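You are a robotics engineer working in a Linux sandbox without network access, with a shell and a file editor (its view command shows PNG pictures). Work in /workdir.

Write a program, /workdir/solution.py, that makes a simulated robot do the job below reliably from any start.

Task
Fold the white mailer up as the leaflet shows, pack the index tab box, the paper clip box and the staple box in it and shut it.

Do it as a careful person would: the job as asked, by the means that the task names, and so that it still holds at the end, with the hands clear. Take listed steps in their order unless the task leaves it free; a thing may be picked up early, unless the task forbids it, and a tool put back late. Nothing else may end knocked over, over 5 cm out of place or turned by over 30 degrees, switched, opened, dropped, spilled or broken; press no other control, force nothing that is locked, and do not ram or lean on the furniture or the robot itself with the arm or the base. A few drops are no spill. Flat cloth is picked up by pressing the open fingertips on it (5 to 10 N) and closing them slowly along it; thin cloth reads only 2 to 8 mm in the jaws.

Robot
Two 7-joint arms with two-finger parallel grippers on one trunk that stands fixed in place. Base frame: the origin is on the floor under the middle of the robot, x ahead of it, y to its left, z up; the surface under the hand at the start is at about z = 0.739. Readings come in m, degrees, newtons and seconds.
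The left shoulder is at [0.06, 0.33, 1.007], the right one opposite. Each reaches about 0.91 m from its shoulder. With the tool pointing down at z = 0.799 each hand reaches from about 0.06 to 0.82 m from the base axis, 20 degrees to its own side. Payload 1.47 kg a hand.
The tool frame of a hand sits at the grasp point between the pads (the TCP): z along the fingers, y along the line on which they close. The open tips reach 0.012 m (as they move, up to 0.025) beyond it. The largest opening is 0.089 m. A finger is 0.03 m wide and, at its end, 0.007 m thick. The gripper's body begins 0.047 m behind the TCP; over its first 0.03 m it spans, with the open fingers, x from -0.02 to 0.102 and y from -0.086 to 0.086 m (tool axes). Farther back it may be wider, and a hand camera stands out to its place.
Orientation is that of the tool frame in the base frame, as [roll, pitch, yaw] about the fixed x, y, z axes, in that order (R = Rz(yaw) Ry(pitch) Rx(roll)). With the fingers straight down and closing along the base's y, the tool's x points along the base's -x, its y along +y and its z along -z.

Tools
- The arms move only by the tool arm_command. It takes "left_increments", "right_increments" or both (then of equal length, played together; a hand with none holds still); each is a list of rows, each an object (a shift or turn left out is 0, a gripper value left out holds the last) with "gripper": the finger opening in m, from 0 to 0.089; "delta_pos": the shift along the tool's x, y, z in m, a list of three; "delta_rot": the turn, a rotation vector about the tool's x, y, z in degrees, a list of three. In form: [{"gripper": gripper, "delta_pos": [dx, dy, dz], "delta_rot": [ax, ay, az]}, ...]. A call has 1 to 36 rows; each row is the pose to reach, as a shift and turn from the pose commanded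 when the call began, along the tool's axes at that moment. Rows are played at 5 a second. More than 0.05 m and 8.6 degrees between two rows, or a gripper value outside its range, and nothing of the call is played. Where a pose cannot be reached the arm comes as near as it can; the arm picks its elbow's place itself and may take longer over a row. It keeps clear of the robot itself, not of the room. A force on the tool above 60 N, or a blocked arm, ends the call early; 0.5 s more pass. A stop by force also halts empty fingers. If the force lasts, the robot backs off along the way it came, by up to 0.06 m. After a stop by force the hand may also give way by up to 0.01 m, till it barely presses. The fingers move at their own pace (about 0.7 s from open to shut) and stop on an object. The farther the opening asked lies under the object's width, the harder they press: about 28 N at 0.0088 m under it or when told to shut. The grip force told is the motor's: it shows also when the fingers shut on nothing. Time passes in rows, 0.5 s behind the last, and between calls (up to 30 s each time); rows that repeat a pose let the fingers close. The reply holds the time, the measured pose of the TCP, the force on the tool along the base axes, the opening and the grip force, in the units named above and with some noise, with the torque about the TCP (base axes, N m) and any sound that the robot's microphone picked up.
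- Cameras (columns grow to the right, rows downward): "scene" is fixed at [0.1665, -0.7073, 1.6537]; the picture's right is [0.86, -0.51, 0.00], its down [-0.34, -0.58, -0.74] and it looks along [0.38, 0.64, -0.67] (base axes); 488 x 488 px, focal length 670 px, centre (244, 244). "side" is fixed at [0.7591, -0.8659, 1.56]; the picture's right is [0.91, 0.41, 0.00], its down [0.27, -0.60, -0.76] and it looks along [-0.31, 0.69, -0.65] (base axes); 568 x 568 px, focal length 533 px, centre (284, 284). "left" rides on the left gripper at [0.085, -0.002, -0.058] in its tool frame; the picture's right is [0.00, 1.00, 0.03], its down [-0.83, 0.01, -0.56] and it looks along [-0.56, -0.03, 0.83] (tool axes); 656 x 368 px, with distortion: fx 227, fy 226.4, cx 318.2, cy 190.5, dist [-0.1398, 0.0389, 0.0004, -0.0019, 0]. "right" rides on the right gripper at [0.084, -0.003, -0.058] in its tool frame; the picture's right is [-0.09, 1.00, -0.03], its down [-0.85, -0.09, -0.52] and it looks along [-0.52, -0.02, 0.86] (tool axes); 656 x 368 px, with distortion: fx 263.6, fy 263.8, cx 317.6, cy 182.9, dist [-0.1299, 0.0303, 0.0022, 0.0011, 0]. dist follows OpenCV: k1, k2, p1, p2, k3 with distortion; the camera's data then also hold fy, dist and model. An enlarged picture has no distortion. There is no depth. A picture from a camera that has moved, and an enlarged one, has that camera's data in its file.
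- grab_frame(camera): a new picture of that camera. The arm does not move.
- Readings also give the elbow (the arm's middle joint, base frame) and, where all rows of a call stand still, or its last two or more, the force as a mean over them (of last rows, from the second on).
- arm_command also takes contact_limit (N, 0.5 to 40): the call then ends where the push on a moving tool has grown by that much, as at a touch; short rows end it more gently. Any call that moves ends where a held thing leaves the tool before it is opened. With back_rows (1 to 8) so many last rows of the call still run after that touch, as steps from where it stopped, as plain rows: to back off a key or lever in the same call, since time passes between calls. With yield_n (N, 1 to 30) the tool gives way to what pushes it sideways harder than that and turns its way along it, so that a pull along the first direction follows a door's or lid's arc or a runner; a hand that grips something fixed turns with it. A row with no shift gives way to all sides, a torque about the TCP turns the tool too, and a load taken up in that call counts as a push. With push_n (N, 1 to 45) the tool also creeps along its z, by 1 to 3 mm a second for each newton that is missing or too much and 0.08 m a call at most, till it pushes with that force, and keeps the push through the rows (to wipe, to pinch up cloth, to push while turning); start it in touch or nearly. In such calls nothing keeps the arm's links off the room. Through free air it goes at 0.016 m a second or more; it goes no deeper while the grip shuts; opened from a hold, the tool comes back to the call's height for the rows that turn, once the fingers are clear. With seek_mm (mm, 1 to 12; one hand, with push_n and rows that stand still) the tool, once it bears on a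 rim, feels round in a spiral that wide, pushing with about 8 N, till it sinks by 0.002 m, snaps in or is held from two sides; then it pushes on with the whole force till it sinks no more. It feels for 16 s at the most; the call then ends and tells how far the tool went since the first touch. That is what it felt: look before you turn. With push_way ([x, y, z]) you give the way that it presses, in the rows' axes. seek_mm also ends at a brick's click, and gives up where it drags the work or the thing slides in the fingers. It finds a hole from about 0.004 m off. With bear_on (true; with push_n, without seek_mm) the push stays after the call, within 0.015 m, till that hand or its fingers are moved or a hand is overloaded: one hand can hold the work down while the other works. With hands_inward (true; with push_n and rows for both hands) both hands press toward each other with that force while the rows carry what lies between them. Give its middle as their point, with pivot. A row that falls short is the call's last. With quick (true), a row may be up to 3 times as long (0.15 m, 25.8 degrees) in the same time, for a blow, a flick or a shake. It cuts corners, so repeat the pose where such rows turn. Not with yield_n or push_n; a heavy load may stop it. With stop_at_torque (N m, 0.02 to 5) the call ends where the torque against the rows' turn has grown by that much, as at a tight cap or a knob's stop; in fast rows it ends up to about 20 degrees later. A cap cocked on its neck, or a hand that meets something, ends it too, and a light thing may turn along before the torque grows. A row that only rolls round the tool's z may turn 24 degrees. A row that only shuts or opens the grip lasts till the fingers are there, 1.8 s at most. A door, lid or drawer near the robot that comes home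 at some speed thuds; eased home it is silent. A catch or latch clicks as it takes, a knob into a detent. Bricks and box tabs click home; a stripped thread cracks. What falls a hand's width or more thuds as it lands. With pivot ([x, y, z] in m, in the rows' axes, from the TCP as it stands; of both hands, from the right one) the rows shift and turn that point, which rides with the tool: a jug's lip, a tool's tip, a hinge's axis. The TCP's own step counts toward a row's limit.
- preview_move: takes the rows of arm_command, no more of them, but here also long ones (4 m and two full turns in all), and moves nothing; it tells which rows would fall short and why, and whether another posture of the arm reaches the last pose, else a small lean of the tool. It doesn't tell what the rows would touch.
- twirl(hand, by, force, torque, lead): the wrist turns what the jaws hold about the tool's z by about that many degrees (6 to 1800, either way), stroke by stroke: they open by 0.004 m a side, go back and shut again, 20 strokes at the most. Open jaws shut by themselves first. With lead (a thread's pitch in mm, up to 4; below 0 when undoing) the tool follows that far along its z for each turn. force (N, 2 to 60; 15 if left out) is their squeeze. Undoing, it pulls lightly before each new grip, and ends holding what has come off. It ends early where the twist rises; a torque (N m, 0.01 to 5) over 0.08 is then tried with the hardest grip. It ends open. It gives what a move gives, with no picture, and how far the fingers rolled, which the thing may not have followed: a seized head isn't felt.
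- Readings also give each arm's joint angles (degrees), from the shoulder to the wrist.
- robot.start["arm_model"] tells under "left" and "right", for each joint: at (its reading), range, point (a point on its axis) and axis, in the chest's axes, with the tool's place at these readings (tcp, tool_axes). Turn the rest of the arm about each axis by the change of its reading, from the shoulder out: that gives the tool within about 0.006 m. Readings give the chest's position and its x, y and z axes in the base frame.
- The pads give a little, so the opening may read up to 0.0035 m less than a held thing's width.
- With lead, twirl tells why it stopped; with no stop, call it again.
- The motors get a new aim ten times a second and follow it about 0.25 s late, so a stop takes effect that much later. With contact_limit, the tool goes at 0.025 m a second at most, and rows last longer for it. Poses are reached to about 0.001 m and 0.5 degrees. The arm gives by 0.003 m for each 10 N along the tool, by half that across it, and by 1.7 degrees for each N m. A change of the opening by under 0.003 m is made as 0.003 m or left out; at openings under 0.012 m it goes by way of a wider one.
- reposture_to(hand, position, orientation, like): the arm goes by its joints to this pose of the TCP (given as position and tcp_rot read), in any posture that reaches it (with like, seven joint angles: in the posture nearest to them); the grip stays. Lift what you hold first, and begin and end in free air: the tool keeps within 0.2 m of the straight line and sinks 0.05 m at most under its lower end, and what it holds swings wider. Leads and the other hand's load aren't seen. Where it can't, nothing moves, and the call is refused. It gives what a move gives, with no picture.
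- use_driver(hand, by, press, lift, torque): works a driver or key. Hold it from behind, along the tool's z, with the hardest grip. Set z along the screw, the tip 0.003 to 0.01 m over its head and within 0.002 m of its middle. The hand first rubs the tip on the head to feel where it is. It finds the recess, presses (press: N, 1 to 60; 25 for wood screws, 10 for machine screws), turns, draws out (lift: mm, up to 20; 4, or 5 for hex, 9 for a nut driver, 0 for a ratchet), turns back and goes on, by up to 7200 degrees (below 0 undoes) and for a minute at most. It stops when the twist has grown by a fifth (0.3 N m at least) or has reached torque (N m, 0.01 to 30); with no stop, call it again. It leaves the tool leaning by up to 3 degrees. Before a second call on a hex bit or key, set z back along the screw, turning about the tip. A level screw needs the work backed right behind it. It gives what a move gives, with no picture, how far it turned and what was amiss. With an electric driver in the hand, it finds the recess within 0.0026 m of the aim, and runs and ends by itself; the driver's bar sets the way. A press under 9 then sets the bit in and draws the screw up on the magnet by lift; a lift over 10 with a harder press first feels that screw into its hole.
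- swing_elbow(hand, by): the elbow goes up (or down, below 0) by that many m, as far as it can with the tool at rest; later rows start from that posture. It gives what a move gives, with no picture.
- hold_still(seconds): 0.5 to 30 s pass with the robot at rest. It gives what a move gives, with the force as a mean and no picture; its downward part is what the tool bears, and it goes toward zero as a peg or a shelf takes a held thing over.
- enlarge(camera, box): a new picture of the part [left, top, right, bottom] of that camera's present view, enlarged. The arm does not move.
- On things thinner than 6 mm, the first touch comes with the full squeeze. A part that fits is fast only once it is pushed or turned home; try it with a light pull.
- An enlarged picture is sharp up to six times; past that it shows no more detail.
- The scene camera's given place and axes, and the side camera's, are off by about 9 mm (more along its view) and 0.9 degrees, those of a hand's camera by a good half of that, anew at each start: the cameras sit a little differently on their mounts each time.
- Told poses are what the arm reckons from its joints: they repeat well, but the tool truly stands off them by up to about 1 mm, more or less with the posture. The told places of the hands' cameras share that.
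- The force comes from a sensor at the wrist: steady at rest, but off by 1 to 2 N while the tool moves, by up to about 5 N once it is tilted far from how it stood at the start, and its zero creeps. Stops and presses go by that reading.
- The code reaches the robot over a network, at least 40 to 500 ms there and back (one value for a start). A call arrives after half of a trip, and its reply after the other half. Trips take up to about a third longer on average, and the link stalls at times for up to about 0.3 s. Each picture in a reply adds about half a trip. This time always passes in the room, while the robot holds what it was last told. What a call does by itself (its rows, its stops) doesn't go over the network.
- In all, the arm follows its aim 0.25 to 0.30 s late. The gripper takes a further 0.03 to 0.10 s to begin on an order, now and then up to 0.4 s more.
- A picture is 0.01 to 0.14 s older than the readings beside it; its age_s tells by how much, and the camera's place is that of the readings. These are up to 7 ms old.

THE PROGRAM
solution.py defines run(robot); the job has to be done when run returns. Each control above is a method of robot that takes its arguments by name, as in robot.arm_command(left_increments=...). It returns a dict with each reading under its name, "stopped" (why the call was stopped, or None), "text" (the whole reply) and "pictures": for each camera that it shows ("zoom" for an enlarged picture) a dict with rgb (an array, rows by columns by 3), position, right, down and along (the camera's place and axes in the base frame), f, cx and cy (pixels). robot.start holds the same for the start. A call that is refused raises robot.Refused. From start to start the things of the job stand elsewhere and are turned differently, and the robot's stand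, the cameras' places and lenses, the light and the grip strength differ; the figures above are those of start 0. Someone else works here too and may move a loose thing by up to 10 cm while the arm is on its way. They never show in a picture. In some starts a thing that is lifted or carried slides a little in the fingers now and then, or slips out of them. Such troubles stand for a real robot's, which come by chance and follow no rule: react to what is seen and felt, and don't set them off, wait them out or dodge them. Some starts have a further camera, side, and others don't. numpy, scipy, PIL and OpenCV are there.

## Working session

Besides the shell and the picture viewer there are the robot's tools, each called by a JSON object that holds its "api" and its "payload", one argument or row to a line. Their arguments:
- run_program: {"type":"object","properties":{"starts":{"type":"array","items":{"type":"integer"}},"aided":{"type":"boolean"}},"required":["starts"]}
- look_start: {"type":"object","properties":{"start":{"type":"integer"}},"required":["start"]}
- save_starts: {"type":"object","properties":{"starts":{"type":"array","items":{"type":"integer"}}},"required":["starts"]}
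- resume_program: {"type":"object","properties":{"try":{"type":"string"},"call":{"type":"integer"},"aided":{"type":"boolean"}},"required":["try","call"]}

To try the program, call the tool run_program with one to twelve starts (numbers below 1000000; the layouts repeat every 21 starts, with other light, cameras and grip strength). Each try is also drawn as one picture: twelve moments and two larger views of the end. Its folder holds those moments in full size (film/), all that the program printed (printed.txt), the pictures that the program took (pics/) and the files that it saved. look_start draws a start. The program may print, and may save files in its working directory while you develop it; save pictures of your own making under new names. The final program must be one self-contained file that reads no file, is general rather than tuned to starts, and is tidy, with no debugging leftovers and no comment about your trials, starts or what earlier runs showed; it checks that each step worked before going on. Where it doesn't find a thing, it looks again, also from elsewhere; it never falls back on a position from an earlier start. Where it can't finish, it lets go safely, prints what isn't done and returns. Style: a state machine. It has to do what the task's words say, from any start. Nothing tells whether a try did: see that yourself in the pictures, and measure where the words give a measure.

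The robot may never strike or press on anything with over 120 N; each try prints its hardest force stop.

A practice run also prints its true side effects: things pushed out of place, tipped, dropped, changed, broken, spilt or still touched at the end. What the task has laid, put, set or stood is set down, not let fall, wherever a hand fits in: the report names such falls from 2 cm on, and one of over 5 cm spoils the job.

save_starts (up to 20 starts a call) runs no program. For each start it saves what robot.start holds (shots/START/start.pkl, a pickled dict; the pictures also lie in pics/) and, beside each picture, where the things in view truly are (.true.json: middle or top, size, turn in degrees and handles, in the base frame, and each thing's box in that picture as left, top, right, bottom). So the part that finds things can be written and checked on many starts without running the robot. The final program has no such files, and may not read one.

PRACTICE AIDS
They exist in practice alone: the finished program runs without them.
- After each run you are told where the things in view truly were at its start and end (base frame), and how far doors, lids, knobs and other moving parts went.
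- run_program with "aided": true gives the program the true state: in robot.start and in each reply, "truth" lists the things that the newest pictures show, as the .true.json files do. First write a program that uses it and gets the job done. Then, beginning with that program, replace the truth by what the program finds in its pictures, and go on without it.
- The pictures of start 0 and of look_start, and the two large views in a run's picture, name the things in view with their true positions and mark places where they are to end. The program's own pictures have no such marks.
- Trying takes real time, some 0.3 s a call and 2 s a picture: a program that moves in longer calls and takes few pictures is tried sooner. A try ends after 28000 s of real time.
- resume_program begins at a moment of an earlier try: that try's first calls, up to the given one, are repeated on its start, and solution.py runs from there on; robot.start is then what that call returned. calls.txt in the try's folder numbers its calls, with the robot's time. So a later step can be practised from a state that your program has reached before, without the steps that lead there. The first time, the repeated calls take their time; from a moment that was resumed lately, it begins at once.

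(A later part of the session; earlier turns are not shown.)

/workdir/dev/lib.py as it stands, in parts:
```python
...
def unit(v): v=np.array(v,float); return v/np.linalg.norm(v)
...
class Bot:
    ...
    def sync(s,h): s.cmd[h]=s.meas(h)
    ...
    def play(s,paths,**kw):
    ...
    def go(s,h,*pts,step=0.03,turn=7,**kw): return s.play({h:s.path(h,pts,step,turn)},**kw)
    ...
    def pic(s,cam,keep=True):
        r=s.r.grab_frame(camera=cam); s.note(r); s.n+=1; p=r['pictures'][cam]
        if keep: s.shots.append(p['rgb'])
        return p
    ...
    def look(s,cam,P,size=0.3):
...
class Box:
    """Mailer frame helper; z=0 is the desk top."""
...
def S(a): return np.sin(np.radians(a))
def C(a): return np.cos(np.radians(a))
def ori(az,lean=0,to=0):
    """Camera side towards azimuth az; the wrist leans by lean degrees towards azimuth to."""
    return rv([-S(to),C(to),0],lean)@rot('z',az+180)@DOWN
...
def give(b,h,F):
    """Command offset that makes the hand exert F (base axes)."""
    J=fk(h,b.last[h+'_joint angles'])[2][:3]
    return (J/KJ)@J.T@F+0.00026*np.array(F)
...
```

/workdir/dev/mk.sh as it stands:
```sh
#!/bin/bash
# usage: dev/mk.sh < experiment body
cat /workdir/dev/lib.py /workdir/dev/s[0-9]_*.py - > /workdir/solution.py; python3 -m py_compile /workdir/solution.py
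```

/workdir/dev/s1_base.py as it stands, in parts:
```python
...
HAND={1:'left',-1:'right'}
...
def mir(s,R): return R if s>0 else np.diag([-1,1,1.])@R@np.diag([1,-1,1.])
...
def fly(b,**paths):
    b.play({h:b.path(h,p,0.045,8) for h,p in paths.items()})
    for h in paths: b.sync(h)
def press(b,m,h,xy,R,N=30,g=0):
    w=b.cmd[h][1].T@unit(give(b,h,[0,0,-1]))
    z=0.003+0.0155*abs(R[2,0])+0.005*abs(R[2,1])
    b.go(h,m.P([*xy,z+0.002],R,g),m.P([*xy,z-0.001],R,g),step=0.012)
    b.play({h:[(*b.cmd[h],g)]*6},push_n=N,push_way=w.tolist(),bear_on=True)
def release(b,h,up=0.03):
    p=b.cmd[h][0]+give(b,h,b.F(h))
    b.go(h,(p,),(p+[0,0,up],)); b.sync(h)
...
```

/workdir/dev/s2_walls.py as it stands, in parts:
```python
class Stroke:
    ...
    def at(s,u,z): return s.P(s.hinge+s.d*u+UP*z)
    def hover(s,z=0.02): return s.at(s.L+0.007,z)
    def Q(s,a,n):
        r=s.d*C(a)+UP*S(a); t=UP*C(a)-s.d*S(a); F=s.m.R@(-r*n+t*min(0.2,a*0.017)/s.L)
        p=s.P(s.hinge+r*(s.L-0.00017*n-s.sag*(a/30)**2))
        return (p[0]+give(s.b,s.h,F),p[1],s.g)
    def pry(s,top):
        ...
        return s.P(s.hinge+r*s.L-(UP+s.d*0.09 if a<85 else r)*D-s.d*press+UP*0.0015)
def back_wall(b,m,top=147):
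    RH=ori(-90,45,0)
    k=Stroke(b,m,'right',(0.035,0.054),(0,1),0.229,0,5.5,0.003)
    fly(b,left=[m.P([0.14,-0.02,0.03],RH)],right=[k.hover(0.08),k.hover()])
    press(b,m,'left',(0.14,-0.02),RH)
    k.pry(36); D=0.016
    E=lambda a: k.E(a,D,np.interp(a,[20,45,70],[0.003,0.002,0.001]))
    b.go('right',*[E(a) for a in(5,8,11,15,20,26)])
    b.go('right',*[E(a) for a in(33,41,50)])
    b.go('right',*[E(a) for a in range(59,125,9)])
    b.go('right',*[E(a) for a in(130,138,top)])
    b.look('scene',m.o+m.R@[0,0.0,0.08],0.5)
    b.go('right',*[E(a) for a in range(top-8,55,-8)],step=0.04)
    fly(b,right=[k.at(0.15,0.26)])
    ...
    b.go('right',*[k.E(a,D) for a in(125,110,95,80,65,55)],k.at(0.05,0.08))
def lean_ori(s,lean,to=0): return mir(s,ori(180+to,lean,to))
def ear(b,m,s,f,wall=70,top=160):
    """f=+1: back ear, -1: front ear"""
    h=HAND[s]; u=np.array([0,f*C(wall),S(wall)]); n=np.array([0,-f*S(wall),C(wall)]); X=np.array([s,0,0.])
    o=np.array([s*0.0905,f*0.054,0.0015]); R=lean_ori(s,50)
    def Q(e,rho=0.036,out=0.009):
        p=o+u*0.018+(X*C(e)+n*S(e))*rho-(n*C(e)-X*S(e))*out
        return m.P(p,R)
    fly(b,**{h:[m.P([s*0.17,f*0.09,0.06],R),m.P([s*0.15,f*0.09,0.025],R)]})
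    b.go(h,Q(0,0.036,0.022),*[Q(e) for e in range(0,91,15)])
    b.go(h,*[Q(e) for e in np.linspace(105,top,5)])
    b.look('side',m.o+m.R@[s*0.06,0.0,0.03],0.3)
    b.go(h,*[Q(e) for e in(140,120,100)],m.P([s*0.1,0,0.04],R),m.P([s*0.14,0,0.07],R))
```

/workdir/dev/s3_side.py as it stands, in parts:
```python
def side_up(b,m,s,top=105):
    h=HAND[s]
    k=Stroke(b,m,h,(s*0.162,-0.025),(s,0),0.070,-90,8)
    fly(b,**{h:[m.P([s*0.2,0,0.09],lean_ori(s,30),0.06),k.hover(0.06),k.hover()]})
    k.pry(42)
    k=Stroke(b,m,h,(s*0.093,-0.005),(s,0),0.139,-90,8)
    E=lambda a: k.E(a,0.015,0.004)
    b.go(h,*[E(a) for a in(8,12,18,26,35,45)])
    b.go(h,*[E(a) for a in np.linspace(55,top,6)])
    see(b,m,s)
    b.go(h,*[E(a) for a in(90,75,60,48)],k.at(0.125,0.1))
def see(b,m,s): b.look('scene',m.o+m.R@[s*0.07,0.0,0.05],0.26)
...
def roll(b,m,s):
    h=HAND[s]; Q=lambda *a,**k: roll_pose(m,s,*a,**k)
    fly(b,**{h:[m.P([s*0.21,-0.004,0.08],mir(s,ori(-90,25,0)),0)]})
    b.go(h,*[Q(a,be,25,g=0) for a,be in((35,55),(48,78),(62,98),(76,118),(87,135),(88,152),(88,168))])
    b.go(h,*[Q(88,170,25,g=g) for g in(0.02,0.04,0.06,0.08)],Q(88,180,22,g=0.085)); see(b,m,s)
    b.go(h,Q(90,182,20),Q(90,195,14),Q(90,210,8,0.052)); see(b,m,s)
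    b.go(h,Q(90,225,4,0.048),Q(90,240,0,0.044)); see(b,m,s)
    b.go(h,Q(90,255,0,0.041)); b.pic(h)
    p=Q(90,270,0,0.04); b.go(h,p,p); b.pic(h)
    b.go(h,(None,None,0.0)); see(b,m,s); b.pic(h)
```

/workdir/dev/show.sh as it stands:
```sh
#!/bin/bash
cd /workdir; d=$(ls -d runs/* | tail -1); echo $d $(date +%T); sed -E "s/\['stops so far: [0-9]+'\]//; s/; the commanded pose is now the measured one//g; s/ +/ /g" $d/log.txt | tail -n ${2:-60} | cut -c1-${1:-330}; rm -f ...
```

View /tmp/m.png

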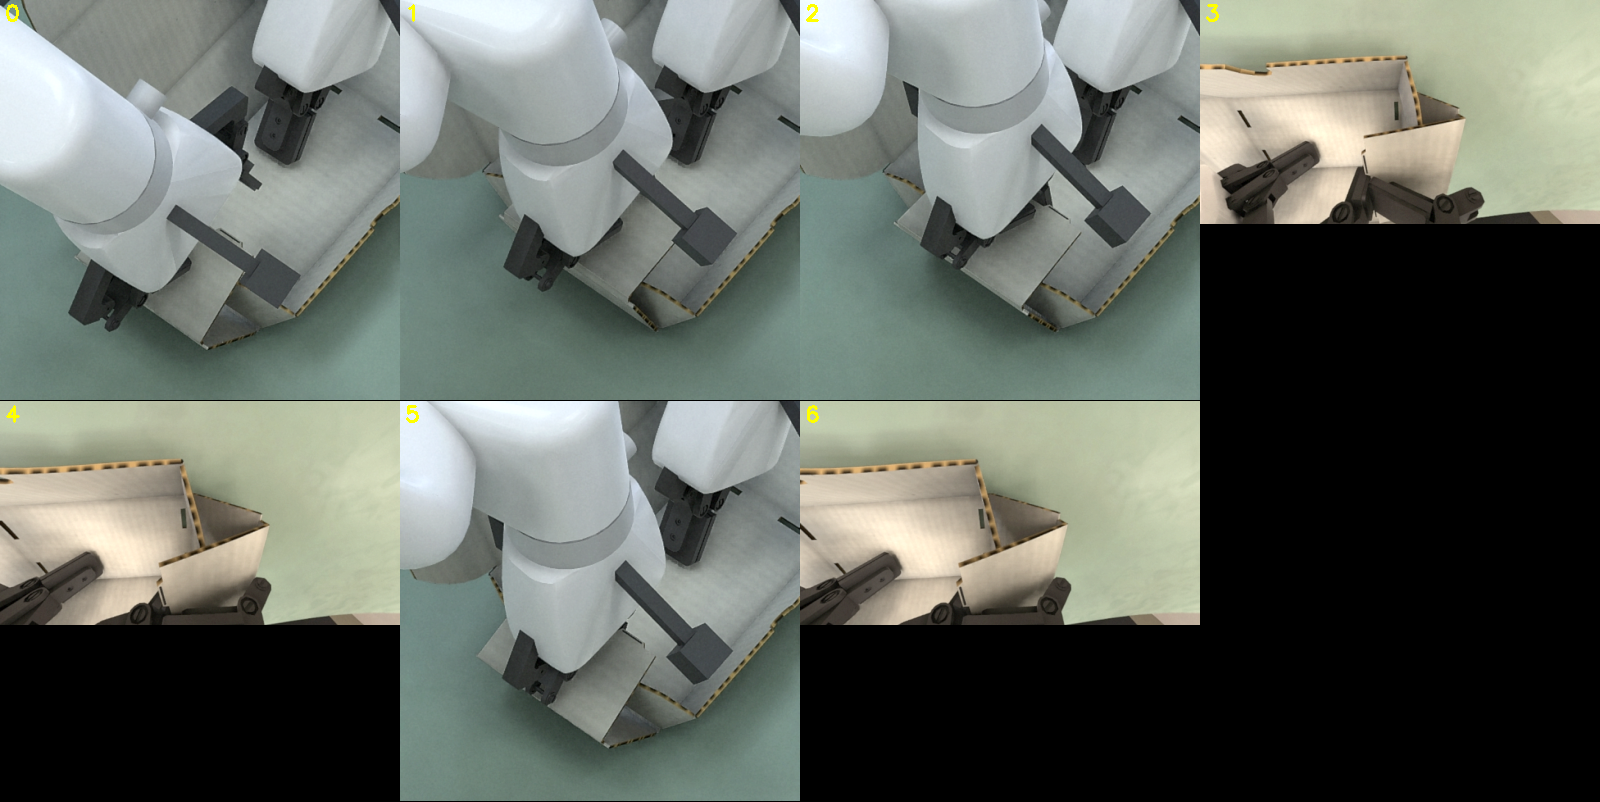

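```bash
cd /workdir && python3 - <<'EOF'
s=open('dev/s3_side.py').read()
s=s.replace("Q(a,be,25,g=0) for a,be in((35,55),(48,78),(62,98),(76,118),(87,135),(88,152),(88,168))","Q(a,be,l,g=0) for a,be,l in((35,55,25),(48,78,25),(62,98,25),(76,118,22),(87,135,16),(88,152,9),(88,168,2))")
s=s.replace("*[Q(88,170,25,g=g) for g in(0.02,0.04,0.06,0.08)],Q(88,180,22,g=0.085)","*[Q(88,168,2,g=g) for g in(0.02,0.04,0.06,0.08,0.08)],Q(89,176,8,g=0.08),Q(90,186,12,g=0.08)")
s=s.replace("Q(90,182,20),Q(90,195,14)","Q(90,188,12,g=0.066),Q(90,198,10)")
open('dev/s3_side.py','w').write(s)
EOF
dev/mk.sh <<'EOF'
def ex(b):
    b.pic('scene',False); m=Box(b)
    roll(b,m,-1)
EOF
```

```text
(no output)
```

{"api": "resume_program", "payload": {
  "try": "020_start16",
  "call": 50,
  "aided": true
}}

```text
start 16: the program ran to its end; ended at 118 s after 17 calls; force stops 0; side effects: starter box is still touched; starter box left side is still touched; starter box left inner is still touched; picture: runs/022_start16/film.png
truly, at the start (base frame, m): white mailer middle [0.547, 0.064, 0.747], turned 75.0 degrees; index tab box middle [0.861, -0.062, 0.754], turned -39.0 degrees; white mailer inside top [0.543, 0.065, 0.749], turned 75.0 degrees; paper clip box middle [0.587, 0.354, 0.754], turned 56.0 degrees; staple box middle [0.793, -0.363, 0.754], turned -168.0 degrees; white mailer right outer wall middle [0.58, 0.185, 0.747], turned to -0.0 degrees (shut 90.0, open 0.0); white mailer right wall top middle [0.59, 0.22, 0.747], turned to 0.0 degrees (shut 90.0, open 0.0); white mailer right back ear middle [0.495, 0.196, 0.747], turned to 0.0 degrees (shut 90.0, open 0.0); white mailer right inner wall middle [0.599, 0.254, 0.747], turned to 0.0 degrees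 (shut 90.0, open 0.0); white mailer right front ear middle [0.659, 0.151, 0.747], turned to -0.0 degrees (shut 90.0, open 0.0); white mailer right lid wing middle [0.409, 0.211, 0.747], turned to 0.0 degrees (shut 90.0, open 0.0); white mailer back wall middle [0.463, 0.087, 0.747], turned to -0.0 degrees (shut 90.0, open 0.0); white mailer front wall middle [0.63, 0.041, 0.747], turned to 0.0 degrees (shut 90.0, open 0.0); white mailer left inner wall middle [0.495, -0.126, 0.747], turned to 0.0 degrees (shut 90.0, open 0.0); white mailer lid middle [0.381, 0.109, 0.747], turned to -0.0 degrees (shut 90.0, open 0.0); white mailer left wall top middle [0.504, -0.092, 0.747], turned to 0.0 degrees (shut 90.0, open 0.0)
truly, at the end (base frame, m): white mailer middle [0.536, 0.0, 0.747], turned 88.0 degrees; index tab box middle [0.861, -0.062, 0.754], turned -39.0 degrees; white mailer inside top [0.532, 0.0, 0.749], turned 88.0 degrees; paper clip box middle [0.587, 0.354, 0.754], turned 56.0 degrees; staple box middle [0.793, -0.363, 0.754], turned -168.0 degrees; white mailer left wall top middle [0.532, -0.093, 0.815], turned to 28.6 degrees (shut 90.0, open 0.0); white mailer left inner wall middle [0.533, -0.071, 0.793], turned to 114.8 degrees (shut 90.0, open 0.0); white mailer left outer wall middle [0.532, -0.094, 0.78], turned to 88.9 degrees (shut 90.0, open 0.0); white mailer left front ear middle [0.581, -0.092, 0.786], turned to 88.8 degrees (shut 90.0, open 0.0); white mailer left back ear middle [0.481, -0.088, 0.786], turned to 88.7 degrees (shut 90.0, open 0.0); white mailer back wall middle [0.464, 0.003, 0.775], turned to 57.5 degrees (shut 90.0, open 0.0); white mailer right outer wall middle [0.541, 0.126, 0.747], turned to 0.1 degrees (shut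 90.0, open 0.0); white mailer front wall middle [0.606, -0.003, 0.775], turned to 59.4 degrees (shut 90.0, open 0.0); white mailer left lid wing middle [0.426, -0.101, 0.852], turned to -0.0 degrees (shut 90.0, open 0.0); white mailer right front ear middle [0.611, 0.111, 0.774], turned to -1.1 degrees (shut 90.0, open 0.0); white mailer lid middle [0.431, 0.005, 0.852], turned to 14.4 degrees (shut 90.0, open 0.0)
truly, parts that move: white mailer right outer wall turns from 90 (shut) to 0 (open) degrees: -0 at the start, -0 to 0.1 on the way, 0.1 at the end; white mailer right wall top turns from 90 (shut) to 0 (open) degrees: 0 at the start, 0 to 0.9 on the way, 0.9 at the end; white mailer right back ear turns from 90 (shut) to 0 (open) degrees: 0 at the start, 0 to 0 on the way, 0 at the end; white mailer right inner wall turns from 90 (shut) to 0 (open) degrees: 0 at the start, 0 to 0 on the way, 0 at the end; white mailer right front ear turns from 90 (shut) to 0 (open) degrees: -0 at the start, -1.1 to -0 on the way, -1.1 at the end; white mailer right lid wing turns from 90 (shut) to 0 (open) degrees: 0 at the start, 0 to 0 on the way, -0 at the end; white mailer back wall turns from 90 (shut) to 0 (open) degrees: -0 at the start, -0 to 57.7 on the way, 57.5 at the end; white mailer front wall turns from 90 (shut) to 0 (open) degrees: 0 at the start, 0 to 59.4 on the way, 59.4 at the end
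```

```bash
cd /workdir && dev/show.sh 220
```

```text
runs/022_start16 17:00:32
#2 t=105.2 R(-209.8 -4.7 80.4) e(0.6 0.2 0.4) F(0.0 0.7 -0.1) | bw=58 fw=58 lbe=75 liw=11 low=32 lwt=5 l=14 rfe=-1 rwt=1
#3 t=108.3 R(-40.7 -3.3 86.6) e(-0.6 -0.8 -0.2) F(0.5 -0.4 1.6) | bw=57 fw=59 lbe=101 lfe=102 liw=39 low=96 lwt=28 l=14 rfe=-1
#4 t=110.4 R(-75.1 -3.2 61.0) e(-0.8 -0.5 0.5) F(-1.1 0.9 2.1) o80.4 | bw=56 fw=59 lbe=104 lfe=104 liw=53 low=97 lwt=33 l=14 rfe=-1
 pic 0 bw=56 fw=59 lbe=103 lfe=103 liw=54 low=97 lwt=33 l=14 rfe=-1
#7 t=112.2 R(-69.8 -3.4 44.5) e(-0.5 -1.0 0.7) F(-0.8 -0.2 2.1) o52.0 | bw=56 fw=59 lbe=100 lfe=101 liw=82 low=96 lwt=34 l=14 rfe=-1
 pic 1 bw=56 fw=59 lbe=100 lfe=101 liw=82 low=96 lwt=34 l=14 rfe=-1
#9 t=113.5 R(-77.5 -3.7 40.4) e(-0.2 1.5 7.2) F(-5.3 -0.9 14.0) o33.7 | bw=56 fw=59 lbe=91 lfe=91 liw=110 low=90 lwt=28 l=14 rfe=-1
 pic 2 bw=56 fw=59 lbe=91 lfe=91 liw=110 low=90 lwt=28 l=14 rfe=-1
#11 t=114.7 R(-79.6 -3.7 40.3) e(-0.1 4.9 9.8) F(-4.7 3.9 17.6) o32.0 | bw=57 fw=59 lbe=89 lfe=89 liw=112 low=89 lwt=29 l=14 rfe=-1
#13 t=116.0 R(-79.9 -3.8 39.7) e(0.1 9.5 11.4) F(-2.1 9.6 17.4) o31.3 | bw=57 fw=59 lbe=89 lfe=89 liw=114 low=89 lwt=28 l=14 rfe=-1
#15 t=117.7 R(-80.1 -3.7 39.2) e(0.0 9.4 10.9) F(-1.3 10.5 16.2) o30.4 | bw=57 fw=59 lbe=89 lfe=89 liw=114 low=89 lwt=29 l=14 rfe=-1
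 pic 5 bw=57 fw=59 lbe=89 lfe=89 liw=115 low=89 lwt=29 l=14 rfe=-1
```

View /tmp/m.png

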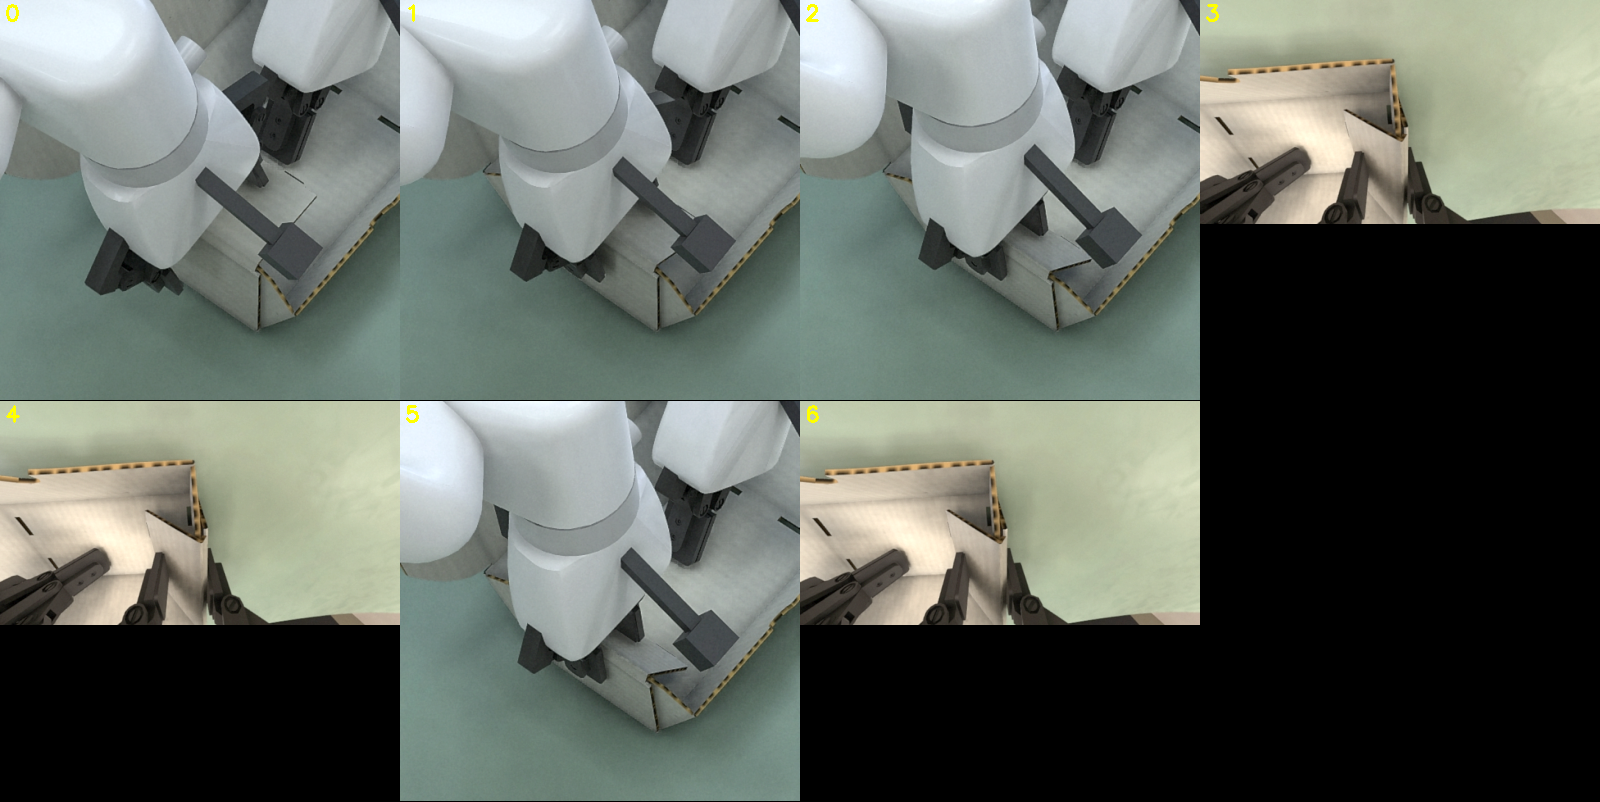

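```bash
cd /workdir
python3 - <<'EOF'
s=open('dev/s2_walls.py').read()
a=s.index('def back_wall'); z=s.index('def lean_ori')
s=s[:a]+'''def crease(b,m,f,x,az,start):
    R=ori(az)
    def P(a,F=0):
        p=m.P([x,f*(0.060+0.054*C(a)),0.0035+0.054*S(a)],R,0); return (p[0]+give(b,'right',F*m.R@[0,-f*S(a),C(a)]),p[1],0)
    b.go('right',*[P(a) for a in range(start,131,10)],P(138,5))
    b.go('right',P(144,12),P(150,18),P(155,20),P(160,20))
    b.look('scene',m.o+m.R@[0,0.0,0.03],0.4)
    b.go('right',P(150),P(130),P(110),P(90),P(75))
def back_wall(b,m,top=125):
    RH=ori(-90,45,0)
    k=Stroke(b,m,'right',(0.035,0.054),(0,1),0.229,0,6,0.004)
    fly(b,left=[m.P([0.148,-0.025,0.03],RH)],right=[k.hover(0.08),k.hover()])
    press(b,m,'left',(0.148,-0.025),RH)
    k.pry(32); D=0.016
    E=lambda a: k.E(a,D,np.interp(a,[20,45,70],[0.003,0.002,0.001]))
    b.go('right',*[E(a) for a in(5,8,11,15,20,26,33,41,50,*range(59,top,9),top)],step=0.04)
    b.go('right',*[E(a) for a in range(top-8,50,-8)],step=0.04)
    fly(b,right=[m.P([0.035,0.2,0.23],ori(0),0.06),m.P([0,0.21,0.23],ori(0),0),m.P([0,0.21,0.17],ori(0),0)])
    b.go('right',m.P([0,0.12,0.17],ori(0),0),m.P([0,0.07,0.12],ori(0),0),m.P([0,0.06,0.07],ori(0),0))
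    crease(b,m,1,0,0,110)
    fly(b,right=[m.P([0,0.15,0.1],ori(0),0),m.P([0,0.15,0.27],ori(0),0)])
def front_wall(b,m,top=100):
    release(b,'left')
    RH=ori(-90,35,0)
    k=Stroke(b,m,'right',(-0.05,-0.054),(0,-1),0.065,180,12)
    fly(b,left=[m.P([0.1,0.0,0.04],RH),m.P([0.02,-0.01,0.03],RH)],right=[m.P([-0.2,0.1,0.27],ori(-45),0.06),m.P([-0.15,-0.08,0.2],ori(-135),0.06),k.hover(0.1),k.hover()])
    press(b,m,'left',(0.02,-0.01),RH)
    k.pry(42); D=0.012
    b.go('right',*[k.E(a,D) for a in np.linspace(15,60,5)],k.E(40,D),k.at(0.07,0.02))
    release(b,'left'); RH=ori(-90,45,0)
    fly(b,left=[m.P([0.148,0.025,0.03],RH)],right=[k.at(0.08,0.05),m.P([-0.03,-0.135,0.05],ori(180,30,-90),0),m.P([-0.03,-0.13,0.015],ori(180,30,-90),0)])
    press(b,m,'left',(0.148,0.025),RH)
    b.go('right',*[m.P([-0.03,-0.06-0.054*C(a),0.0035+0.054*S(a)],ori(180,l,-90),0) for a,l in((10,30),(25,30),(40,24),(55,16),(70,8))])
    crease(b,m,-1,-0.03,180,80)
    fly(b,right=[m.P([-0.03,-0.12,0.1],ori(180),0)])
'''+s[z:]
s=s.replace("wall=70,top=160","wall=82,top=155").replace("    b.look('side',m.o+m.R@[s*0.06,0.0,0.03],0.3)\n","")
open('dev/s2_walls.py','w').write(s)
EOF
dev/mk.sh <<'EOF'
def ex(b):
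    b.pic('scene',False); m=Box(b)
    back_wall(b,m); m=Box(b); front_wall(b,m); m=Box(b)
    b.look('scene',m.o+m.R@[0,0.0,0.05],0.4)
EOF
```

```text
(no output)
```

{"api": "resume_program", "payload": {
  "try": "019_start16",
  "call": 5,
  "aided": true
}}

```text
start 16: the program ran to its end; ended at 84 s after 37 calls; force stops 0; side effects: starter box right side is still touched; starter box right roll is still touched; picture: runs/023_start16/film.png
truly, at the start (base frame, m): white mailer middle [0.547, 0.064, 0.747], turned 75.0 degrees; index tab box middle [0.861, -0.062, 0.754], turned -39.0 degrees; white mailer inside top [0.543, 0.065, 0.749], turned 75.0 degrees; paper clip box middle [0.587, 0.354, 0.754], turned 56.0 degrees; staple box middle [0.793, -0.363, 0.754], turned -168.0 degrees; white mailer right outer wall middle [0.58, 0.185, 0.747], turned to -0.0 degrees (shut 90.0, open 0.0); white mailer right wall top middle [0.59, 0.22, 0.747], turned to 0.0 degrees (shut 90.0, open 0.0); white mailer right back ear middle [0.495, 0.196, 0.747], turned to 0.0 degrees (shut 90.0, open 0.0); white mailer right inner wall middle [0.599, 0.254, 0.747], turned to 0.0 degrees (shut 90.0, open 0.0); white mailer right front ear middle [0.659, 0.151, 0.747], turned to -0.0 degrees (shut 90.0, open 0.0); white mailer right lid wing middle [0.409, 0.211, 0.747], turned to 0.0 degrees (shut 90.0, open 0.0); white mailer back wall middle [0.463, 0.087, 0.747], turned to -0.0 degrees (shut 90.0, open 0.0); white mailer front wall middle [0.63, 0.041, 0.747], turned to 0.0 degrees (shut 90.0, open 0.0); white mailer left inner wall middle [0.495, -0.126, 0.747], turned to 0.0 degrees (shut 90.0, open 0.0); white mailer lid middle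 [0.381, 0.109, 0.747], turned to -0.0 degrees (shut 90.0, open 0.0); white mailer left wall top middle [0.504, -0.092, 0.747], turned to 0.0 degrees (shut 90.0, open 0.0)
truly, at the end (base frame, m): white mailer middle [0.536, 0.0, 0.747], turned 88.0 degrees; index tab box middle [0.861, -0.062, 0.754], turned -39.0 degrees; white mailer inside top [0.532, 0.0, 0.749], turned 88.0 degrees; paper clip box middle [0.587, 0.354, 0.754], turned 56.0 degrees; staple box middle [0.793, -0.363, 0.754], turned -168.0 degrees; white mailer right wall top middle [0.542, 0.162, 0.747], turned to -0.0 degrees (shut 90.0, open 0.0); white mailer right inner wall middle [0.544, 0.197, 0.747], turned to 0.1 degrees (shut 90.0, open 0.0); white mailer right outer wall middle [0.541, 0.126, 0.747], turned to -0.0 degrees (shut 90.0, open 0.0); white mailer right back ear middle [0.459, 0.117, 0.763], turned to 0.1 degrees (shut 90.0, open 0.0); white mailer right lid wing middle [0.446, 0.109, 0.829], turned to -1.2 degrees (shut 90.0, open 0.0); white mailer front wall middle [0.619, -0.004, 0.761], turned to 25.0 degrees (shut 90.0, open 0.0); white mailer right front ear middle [0.623, 0.11, 0.761], turned to 0.4 degrees (shut 90.0, open 0.0); white mailer left front ear middle [0.613, -0.117, 0.761], turned to 0.5 degrees (shut 90.0, open 0.0); white mailer back wall middle [0.454, 0.003, 0.763], turned to 29.5 degrees (shut 90.0, open 0.0); white mailer lid middle [0.442, 0.004, 0.829], turned to 79.1 degrees (shut 90.0, open 0.0); white mailer left outer wall middle [0.531, -0.126, 0.747], turned to 0.1 degrees (shut 90.0, open 0.0)
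truly, parts that move: white mailer right outer wall turns from 90 (shut) to 0 (open) degrees: -0 at the start, -0.3 to 0.1 on the way, -0 at the end; white mailer right wall top turns from 90 (shut) to 0 (open) degrees: 0 at the start, 0 to 0.3 on the way, -0 at the end; white mailer right back ear turns from 90 (shut) to 0 (open) degrees: 0 at the start, 0 to 0.1 on the way, 0.1 at the end; white mailer right inner wall turns from 90 (shut) to 0 (open) degrees: 0 at the start, 0 to 0.1 on the way, 0.1 at the end; white mailer right front ear turns from 90 (shut) to 0 (open) degrees: -0 at the start, -0 to 0.4 on the way, 0.4 at the end; white mailer right lid wing turns from 90 (shut) to 0 (open) degrees: 0 at the start, -5.3 to 0 on the way, -1.2 at the end; white mailer back wall turns from 90 (shut) to 0 (open) degrees: -0 at the start, -0.3 to 101.7 on the way, 29.5 at the end; white mailer front wall turns from 90 (shut) to 0 (open) degrees: 0 at the start, 0 to 40.3 on the way, 25 at the end
```

```bash
cd /workdir && dev/show.sh 200
```

```text
runs/023_start16 17:03:00
#2 t=18.9 L(148.2 -25.8 30.1) e(0.8 0.2 0.1) F(0.3 0.2 0.0) R(33.2 260.4 23.7) e(-0.4 -1.8 1.1) F(0.2 0.5 0.3) o60.0 | 
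#3 t=20.2 L(147.7 -24.8 6.3) e(-0.2 -0.3 0.7) F(-0.3 0.2 1.4) | 
#4 t=22.1 L(147.7 -24.7 6.3) e(-0.6 -0.1 0.5) F(-3.0 -0.6 33.8) | 
#5 t=24.0 R(34.2 252.3 3.0) e(-3.7 -0.6 -0.6) F(-4.6 -0.6 0.0) o60.9 | 
#6 t=24.9 R(34.3 252.2 2.3) e(-4.7 -0.5 -1.3) F(-6.0 -1.7 0.7) o61.2 | tf=-1
#7 t=27.2 R(33.9 212.8 120.2) e(-3.0 -0.4 -0.1) F(-4.1 -1.3 1.6) o60.9 | bw=12 l=25 tf=7
#8 t=29.1 R(34.6 261.0 6.5) e(-1.7 -0.3 -0.1) F(0.4 0.3 0.4) o60.0 | l=4 tf=1
#9 t=33.4 R(33.7 -99.1 177.5) e(0.5 -1.3 -0.4) F(0.5 -0.3 1.7) o60.0 | bw=102 l=32 tf=5
#10 t=36.0 R(34.5 158.7 170.2) e(-0.4 -0.5 -0.1) F(0.2 0.0 0.1) o60.0 | bw=45 l=14 tf=1
#11 t=37.8 R(-0.3 210.6 170.5) e(-0.6 -0.2 0.5) F(0.2 0.1 0.2) | bw=45 l=14 tf=1
#12 t=40.2 R(0.3 59.2 70.2) e(0.8 0.3 0.2) F(0.0 -0.3 2.1) | bw=30 l=118 tf=1
#13 t=41.8 R(0.1 18.0 39.8) e(0.4 1.1 1.7) F(-0.7 0.6 4.8) | bw=66 l=135 tf=-2
#14 t=43.4 R(-0.5 3.5 21.2) e(4.9 3.4 9.5) F(1.6 1.1 13.8) | bw=75 llw=-5 l=139 rlw=-5 tf=-35
 pic 0 bw=76 llw=-6 l=139 rlw=-5 tf=-35
#17 t=45.7 R(0.5 74.4 56.0) e(-0.4 0.5 0.3) F(-0.3 0.4 1.4) | bw=29 llw=-1 l=123 rlw=-1 tf=-14
#18 t=48.4 R(-0.1 149.2 268.2) e(0.8 -0.1 -1.8) F(0.1 0.2 -0.1) | bw=30 llw=-1 l=79 rlw=-1 tf=-14
#19 t=49.7 L(145.5 -24.4 34.9) e(-5.3 1.2 -19.0) F(0.0 -0.1 -0.3) | bw=30 llw=-1 l=79 rlw=-1 tf=-14
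#20 t=56.4 L(20.3 -10.2 30.5) e(0.1 0.3 0.5) F(0.1 0.0 -0.1) R(-48.1 -95.9 23.2) e(-0.1 1.9 0.6) F(0.0 0.0 0.0) o60.0 | bw=30 l=79 rlw=-1 tf=-14
#21 t=57.7 L(20.4 -10.5 5.1) e(0.4 0.4 0.2) F(-0.1 0.3 0.8) | bw=30 l=79 rlw=-1
#22 t=59.6 L(20.3 -10.2 3.8) e(-0.3 0.6 -1.3) F(-0.9 -0.1 32.6) | bw=30 l=79 rlw=-1
#23 t=61.5 R(-50.9 -86.9 3.6) e(6.5 -3.1 3.3) F(11.2 -0.8 0.0) o62.4 | bw=30 fw=1 l=79 rlw=-1
#24 t=63.8 R(-51.0 -70.0 44.2) e(6.8 -2.3 5.6) F(10.4 -0.5 3.7) o62.4 | bw=30 fw=40 l=79 rlw=-1
#25 t=65.5 R(-48.9 -95.9 8.0) e(-0.2 1.0 1.4) F(0.3 0.2 0.3) o60.0 | bw=30 fw=17 l=79 rlw=-1
#26 t=67.8 R(-49.9 -92.6 22.5) e(-1.5 0.1 -0.1) F(0.1 0.1 -0.1) o60.0 | bw=30 fw=25 l=79 rlw=-1
#27 t=69.1 L(18.8 -8.2 30.5) e(-7.5 3.5 -22.7) F(-0.1 0.0 -0.1) | bw=30 fw=25 l=79 rlw=-1 tf=-14
#28 t=71.0 L(115.0 16.3 30.7) e(7.6 -34.0 1.4) F(-0.2 0.2 -0.1) R(-42.1 -115.7 49.3) e(-20.5 -11.5 36.7) F(-0.1 0.2 0.0) right SHORT: row 3 (row 3: the arm is stretched; short by 0.005 m and 2.0 degre
#29 t=72.7 L(148.7 25.0 6.3) e(0.0 0.7 0.7) F(-1.1 0.0 2.7) | bw=30 fw=25 rlw=-1
#30 t=74.5 L(148.7 25.1 6.1) e(-0.3 0.9 0.4) F(-3.5 -0.6 34.4) | bw=30 fw=25 rlw=-1
#31 t=75.5 R(-42.3 -114.6 48.6) e(38.8 -13.9 -6.3) F(-0.1 0.3 0.0) right SHORT: row 1 (row 1: the arm is stretched; short by 0.013 m and 5.0 degrees) | bw=30 fw=25 rlw=-1
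#32 t=78.9 R(-30.4 -18.0 35.4) e(0.2 -0.4 -1.1) F(0.2 0.0 0.1) | bw=30 fw=25 l=79 rlw=-1
#33 t=80.4 R(-32.8 -0.7 6.7) e(0.1 -0.7 -1.5) F(0.2 0.0 0.2) | bw=30 fw=25 l=79 rlw=-1
 pic 1 bw=30 fw=25 l=79 rlw=-1
#35 t=82.4 R(-30.1 -74.6 54.5) e(0.5 -0.0 -1.2) F(0.2 0.2 0.2) | fw=25 l=79 rlw=-1
#36 t=83.6 R(-29.7 -120.5 99.3) e(0.4 0.4 -0.7) F(0.1 0.1 0.3) | bw=30 fw=25 l=79 rlw=-1
 pic 2 bw=30 fw=25 l=79 rlw=-1
```

View /tmp/m.png

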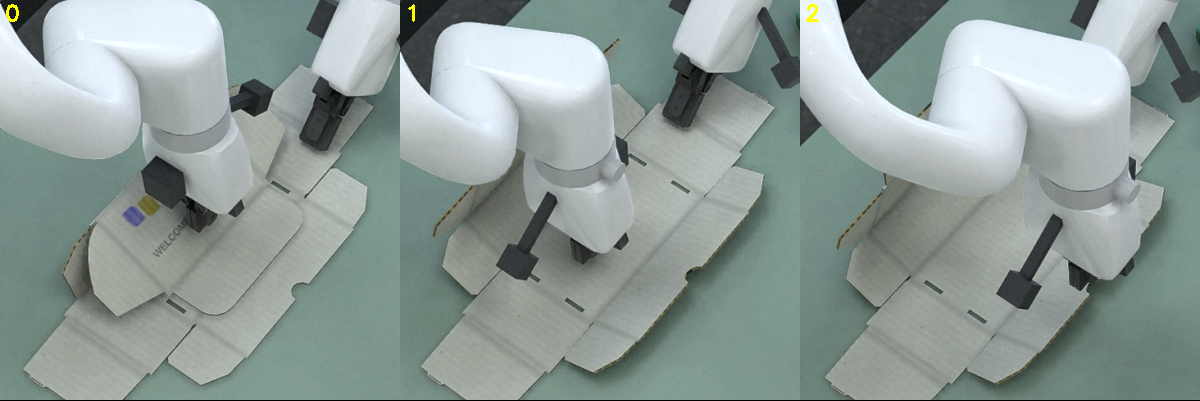

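```bash
cd /workdir
python3 - <<'EOF'
s=open('dev/s2_walls.py').read()
a=s.index('def crease'); z=s.index('def lean_ori')
s=s[:a]+'''def back_wall(b,m,top=155):
    RH=ori(-90,45,0)
    k=Stroke(b,m,'right',(0.035,0.054),(0,1),0.229,0,6,0.004)
    fly(b,left=[m.P([0.148,-0.025,0.03],RH)],right=[k.hover(0.08),k.hover()])
    press(b,m,'left',(0.148,-0.025),RH)
    k.pry(32); D=0.012
    E=lambda a: k.E(a,D,np.interp(a,[20,45,70],[0.003,0.002,0.001]))
    b.go('right',*[E(a) for a in(3,5,8,11,15,20,26,33,41,50,*range(59,top,9),top,top)],step=0.04)
    b.go('right',*[E(a) for a in range(top-8,60,-8)],step=0.04)
    fly(b,right=[k.at(0.13,0.26)])
def front_wall(b,m,top=144):
    release(b,'left')
    RH=ori(-90,35,0)
    k=Stroke(b,m,'right',(-0.05,-0.054),(0,-1),0.065,180,12)
    fly(b,left=[m.P([0.02,0.022,0.03],RH)],right=[m.P([-0.18,0.1,0.27],ori(-45),0.06),m.P([-0.15,-0.05,0.2],ori(-135),0.06),k.hover(0.1),k.hover()])
    press(b,m,'left',(0.02,0.022),RH)
    k.pry(42); D=0.012
    b.go('right',*[k.E(a,D) for a in np.linspace(15,top,13)])
    b.go('right',*[k.E(a,D) for a in(125,110,95,80,65,55)],k.at(0.05,0.08))
def lean_ori(s,lean,to=0): return mir(s,ori(180+to,lean,to))
def ear(b,m,s,f,top=150):
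    """f=+1: back ear, -1: front ear"""
    h=HAND[s]; X=np.array([s,0,0.]); o=np.array([s*0.0905,f*0.054,0.0015]); R=lean_ori(s,50)
    def Q(e,rho=0.036,out=0.009):
        wall=np.interp(e,[0,90,150],[68,72,80]); u=np.array([0,f*C(wall),S(wall)]); n=np.array([0,-f*S(wall),C(wall)])
        p=o+u*np.interp(e,[0,90,150],[0.026,0.019,0.013])+(X*C(e)+n*S(e))*rho-(n*C(e)-X*S(e))*out
        return m.P(p,R)
    fly(b,**{h:[m.P([s*0.17,f*0.09,0.06],R),m.P([s*0.15,f*0.09,0.025],R)]})
    b.go(h,Q(0,0.036,0.022),*[Q(e) for e in np.linspace(0,top,11)])
    b.go(h,*[Q(e) for e in(135,120)],m.P([s*0.09,0,0.03],R),m.P([s*0.14,0,0.05],R))
def pinch_ears(b,m,s,y=0):
    h=HAND[s]; R=ori(-90,12,-90); P=lambda x,z,g: m.P([s*x,y+0.001,z],R,g)
    fly(b,**{h:[m.P([s*0.17,-0.02,0.1],lean_ori(s,30)),m.P([s*0.17,-0.02,0.11],R,0.04),m.P([s*0.098,-0.015,0.09],R,0.04)]})
    b.go(h,P(0.098,0.06,0.04),P(0.098,0.025,0.04)); b.sync(h)
    b.go(h,P(0.095,0.025,0.02),P(0.0915,0.025,0),P(0.0915,0.025,0))
    b.go(h,P(0.091,0.004,0),step=0.006)
    w=b.cmd[h][1].T@unit(give(b,h,[0,0,-1]))
    b.play({h:[(*b.cmd[h],0)]*6},push_n=20,push_way=w.tolist(),bear_on=True)
def lid_back(b,m,s):
    h=HAND[s]; R=ori(-90)
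    fly(b,**{h:[m.P([s*0.17,-0.04,0.1],lean_ori(s,30)),m.P([s*0.15,-0.05,0.16],R),m.P([s*0.05,-0.045,0.155],R)]})
    b.go(h,m.P([s*0.05,0.05,0.155],R),m.P([s*0.05,0.11,0.125],R))
    fly(b,**{h:[m.P([s*0.05,0.0,0.14],R),m.P([s*0.2,-0.02,0.12],R)]})
'''
open('dev/s2_walls.py','w').write(s)
s=open('dev/s3_side.py').read()
s=s.replace("m.P([s*0.2,0,0.09],lean_ori(s,30),0.06),k.hover(0.06)","k.hover(0.08)").replace("    see(b,m,s)\n    b.go(h,*[E(a) for a in(90","    b.go(h,*[E(a) for a in(90").replace("top=105","top=95")
open('dev/s3_side.py','w').write(s)
EOF
dev/mk.sh <<'EOF'
def ex(b):
    b.pic('scene',False); m=Box(b)
    ear(b,m,-1,-1); ear(b,m,-1,1)
    R=lean_ori(-1,50); fly(b,right=[m.P([-0.135,0,0.03],R)]); press(b,m,'right',(-0.135,0),R,20)
    release(b,'left'); fly(b,left=[m.P([0.06,0,0.08],ori(-90,35,0)),m.P([0.18,0,0.08],ori(-90,40,0))])
    ear(b,m,1,-1); ear(b,m,1,1)
    b.look('side',m.o+m.R@[0,0.0,0.05],0.4)
    pinch_ears(b,m,1,0.002)
    b.look('scene',m.o+m.R@[0,0.0,0.07],0.4); b.pic('left')
    release(b,'right'); lid_back(b,m,-1)
    b.look('scene',m.o+m.R@[0,0.0,0.07],0.4)
EOF
```

```text
(no output)
```

{"api": "resume_program", "payload": {
  "try": "019_start16",
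  "call": 28,
  "aided": true
}}

```text
start 16: the program ran to its end; ended at 131 s after 33 calls; force stops 0; side effects: starter box is still touched; starter box right back ear is still touched; starter box right side is still touched; picture: runs/024_start16/film.png
truly, at the start (base frame, m): white mailer middle [0.547, 0.064, 0.747], turned 75.0 degrees; index tab box middle [0.861, -0.062, 0.754], turned -39.0 degrees; white mailer inside top [0.543, 0.065, 0.749], turned 75.0 degrees; paper clip box middle [0.587, 0.354, 0.754], turned 56.0 degrees; staple box middle [0.793, -0.363, 0.754], turned -168.0 degrees; white mailer right outer wall middle [0.58, 0.185, 0.747], turned to -0.0 degrees (shut 90.0, open 0.0); white mailer right wall top middle [0.59, 0.22, 0.747], turned to 0.0 degrees (shut 90.0, open 0.0); white mailer right back ear middle [0.495, 0.196, 0.747], turned to 0.0 degrees (shut 90.0, open 0.0); white mailer right inner wall middle [0.599, 0.254, 0.747], turned to 0.0 degrees (shut 90.0, open 0.0); white mailer right front ear middle [0.659, 0.151, 0.747], turned to -0.0 degrees (shut 90.0, open 0.0); white mailer right lid wing middle [0.409, 0.211, 0.747], turned to 0.0 degrees (shut 90.0, open 0.0); white mailer back wall middle [0.463, 0.087, 0.747], turned to -0.0 degrees (shut 90.0, open 0.0); white mailer front wall middle [0.63, 0.041, 0.747], turned to 0.0 degrees (shut 90.0, open 0.0); white mailer left inner wall middle [0.495, -0.126, 0.747], turned to 0.0 degrees (shut 90.0, open 0.0); white mailer lid middle [0.381, 0.109, 0.747], turned to -0.0 degrees (shut 90.0, open 0.0); white mailer left wall top middle [0.504, -0.092, 0.747], turned to 0.0 degrees (shut 90.0, open 0.0)
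truly, at the end (base frame, m): white mailer middle [0.531, 0.0, 0.747], turned 89.0 degrees; index tab box middle [0.861, -0.062, 0.754], turned -39.0 degrees; white mailer inside top [0.527, 0.0, 0.749], turned 89.0 degrees; paper clip box middle [0.587, 0.354, 0.754], turned 56.0 degrees; staple box middle [0.793, -0.363, 0.754], turned -168.0 degrees; white mailer right front ear middle [0.582, 0.099, 0.785], turned to 65.7 degrees (shut 90.0, open 0.0); white mailer right back ear middle [0.5, 0.091, 0.78], turned to 89.9 degrees (shut 90.0, open 0.0); white mailer right outer wall middle [0.534, 0.126, 0.747], turned to 0.0 degrees (shut 90.0, open 0.0); white mailer right wall top middle [0.534, 0.162, 0.747], turned to 0.9 degrees (shut 90.0, open 0.0); white mailer front wall middle [0.6, -0.001, 0.776], turned to 62.5 degrees (shut 90.0, open 0.0); white mailer right inner wall middle [0.535, 0.197, 0.748], turned to 0.0 degrees (shut 90.0, open 0.0); white mailer back wall middle [0.474, 0.002, 0.78], turned to 85.9 degrees (shut 90.0, open 0.0); white mailer right lid wing middle [0.455, 0.108, 0.861], turned to 0.7 degrees (shut 90.0, open 0.0); white mailer left lid wing middle [0.45, -0.104, 0.861], turned to -0.0 degrees (shut 90.0, open 0.0); white mailer left inner wall middle [0.526, -0.197, 0.747], turned to 0.0 degrees (shut 90.0, open 0.0); white mailer left front ear middle [0.577, -0.098, 0.785], turned to 72.8 degrees (shut 90.0, open 0.0)
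truly, parts that move: white mailer right outer wall turns from 90 (shut) to 0 (open) degrees: -0 at the start, -0.1 to 0.2 on the way, 0 at the end; white mailer right wall top turns from 90 (shut) to 0 (open) degrees: 0 at the start, 0 to 1 on the way, 0.9 at the end; white mailer right back ear turns from 90 (shut) to 0 (open) degrees: 0 at the start, 0 to 144.9 on the way, 89.9 at the end; white mailer right inner wall turns from 90 (shut) to 0 (open) degrees: 0 at the start, 0 to 0 on the way, 0 at the end; white mailer right front ear turns from 90 (shut) to 0 (open) degrees: -0 at the start, -2.2 to 144.1 on the way, 65.7 at the end; white mailer right lid wing turns from 90 (shut) to 0 (open) degrees: 0 at the start, 0 to 0.7 on the way, 0.7 at the end; white mailer back wall turns from 90 (shut) to 0 (open) degrees: -0 at the start, -0.1 to 126.1 on the way, 85.9 at the end; white mailer front wall turns from 90 (shut) to 0 (open) degrees: 0 at the start, 0 to 136.2 on the way, 62.5 at the end
```

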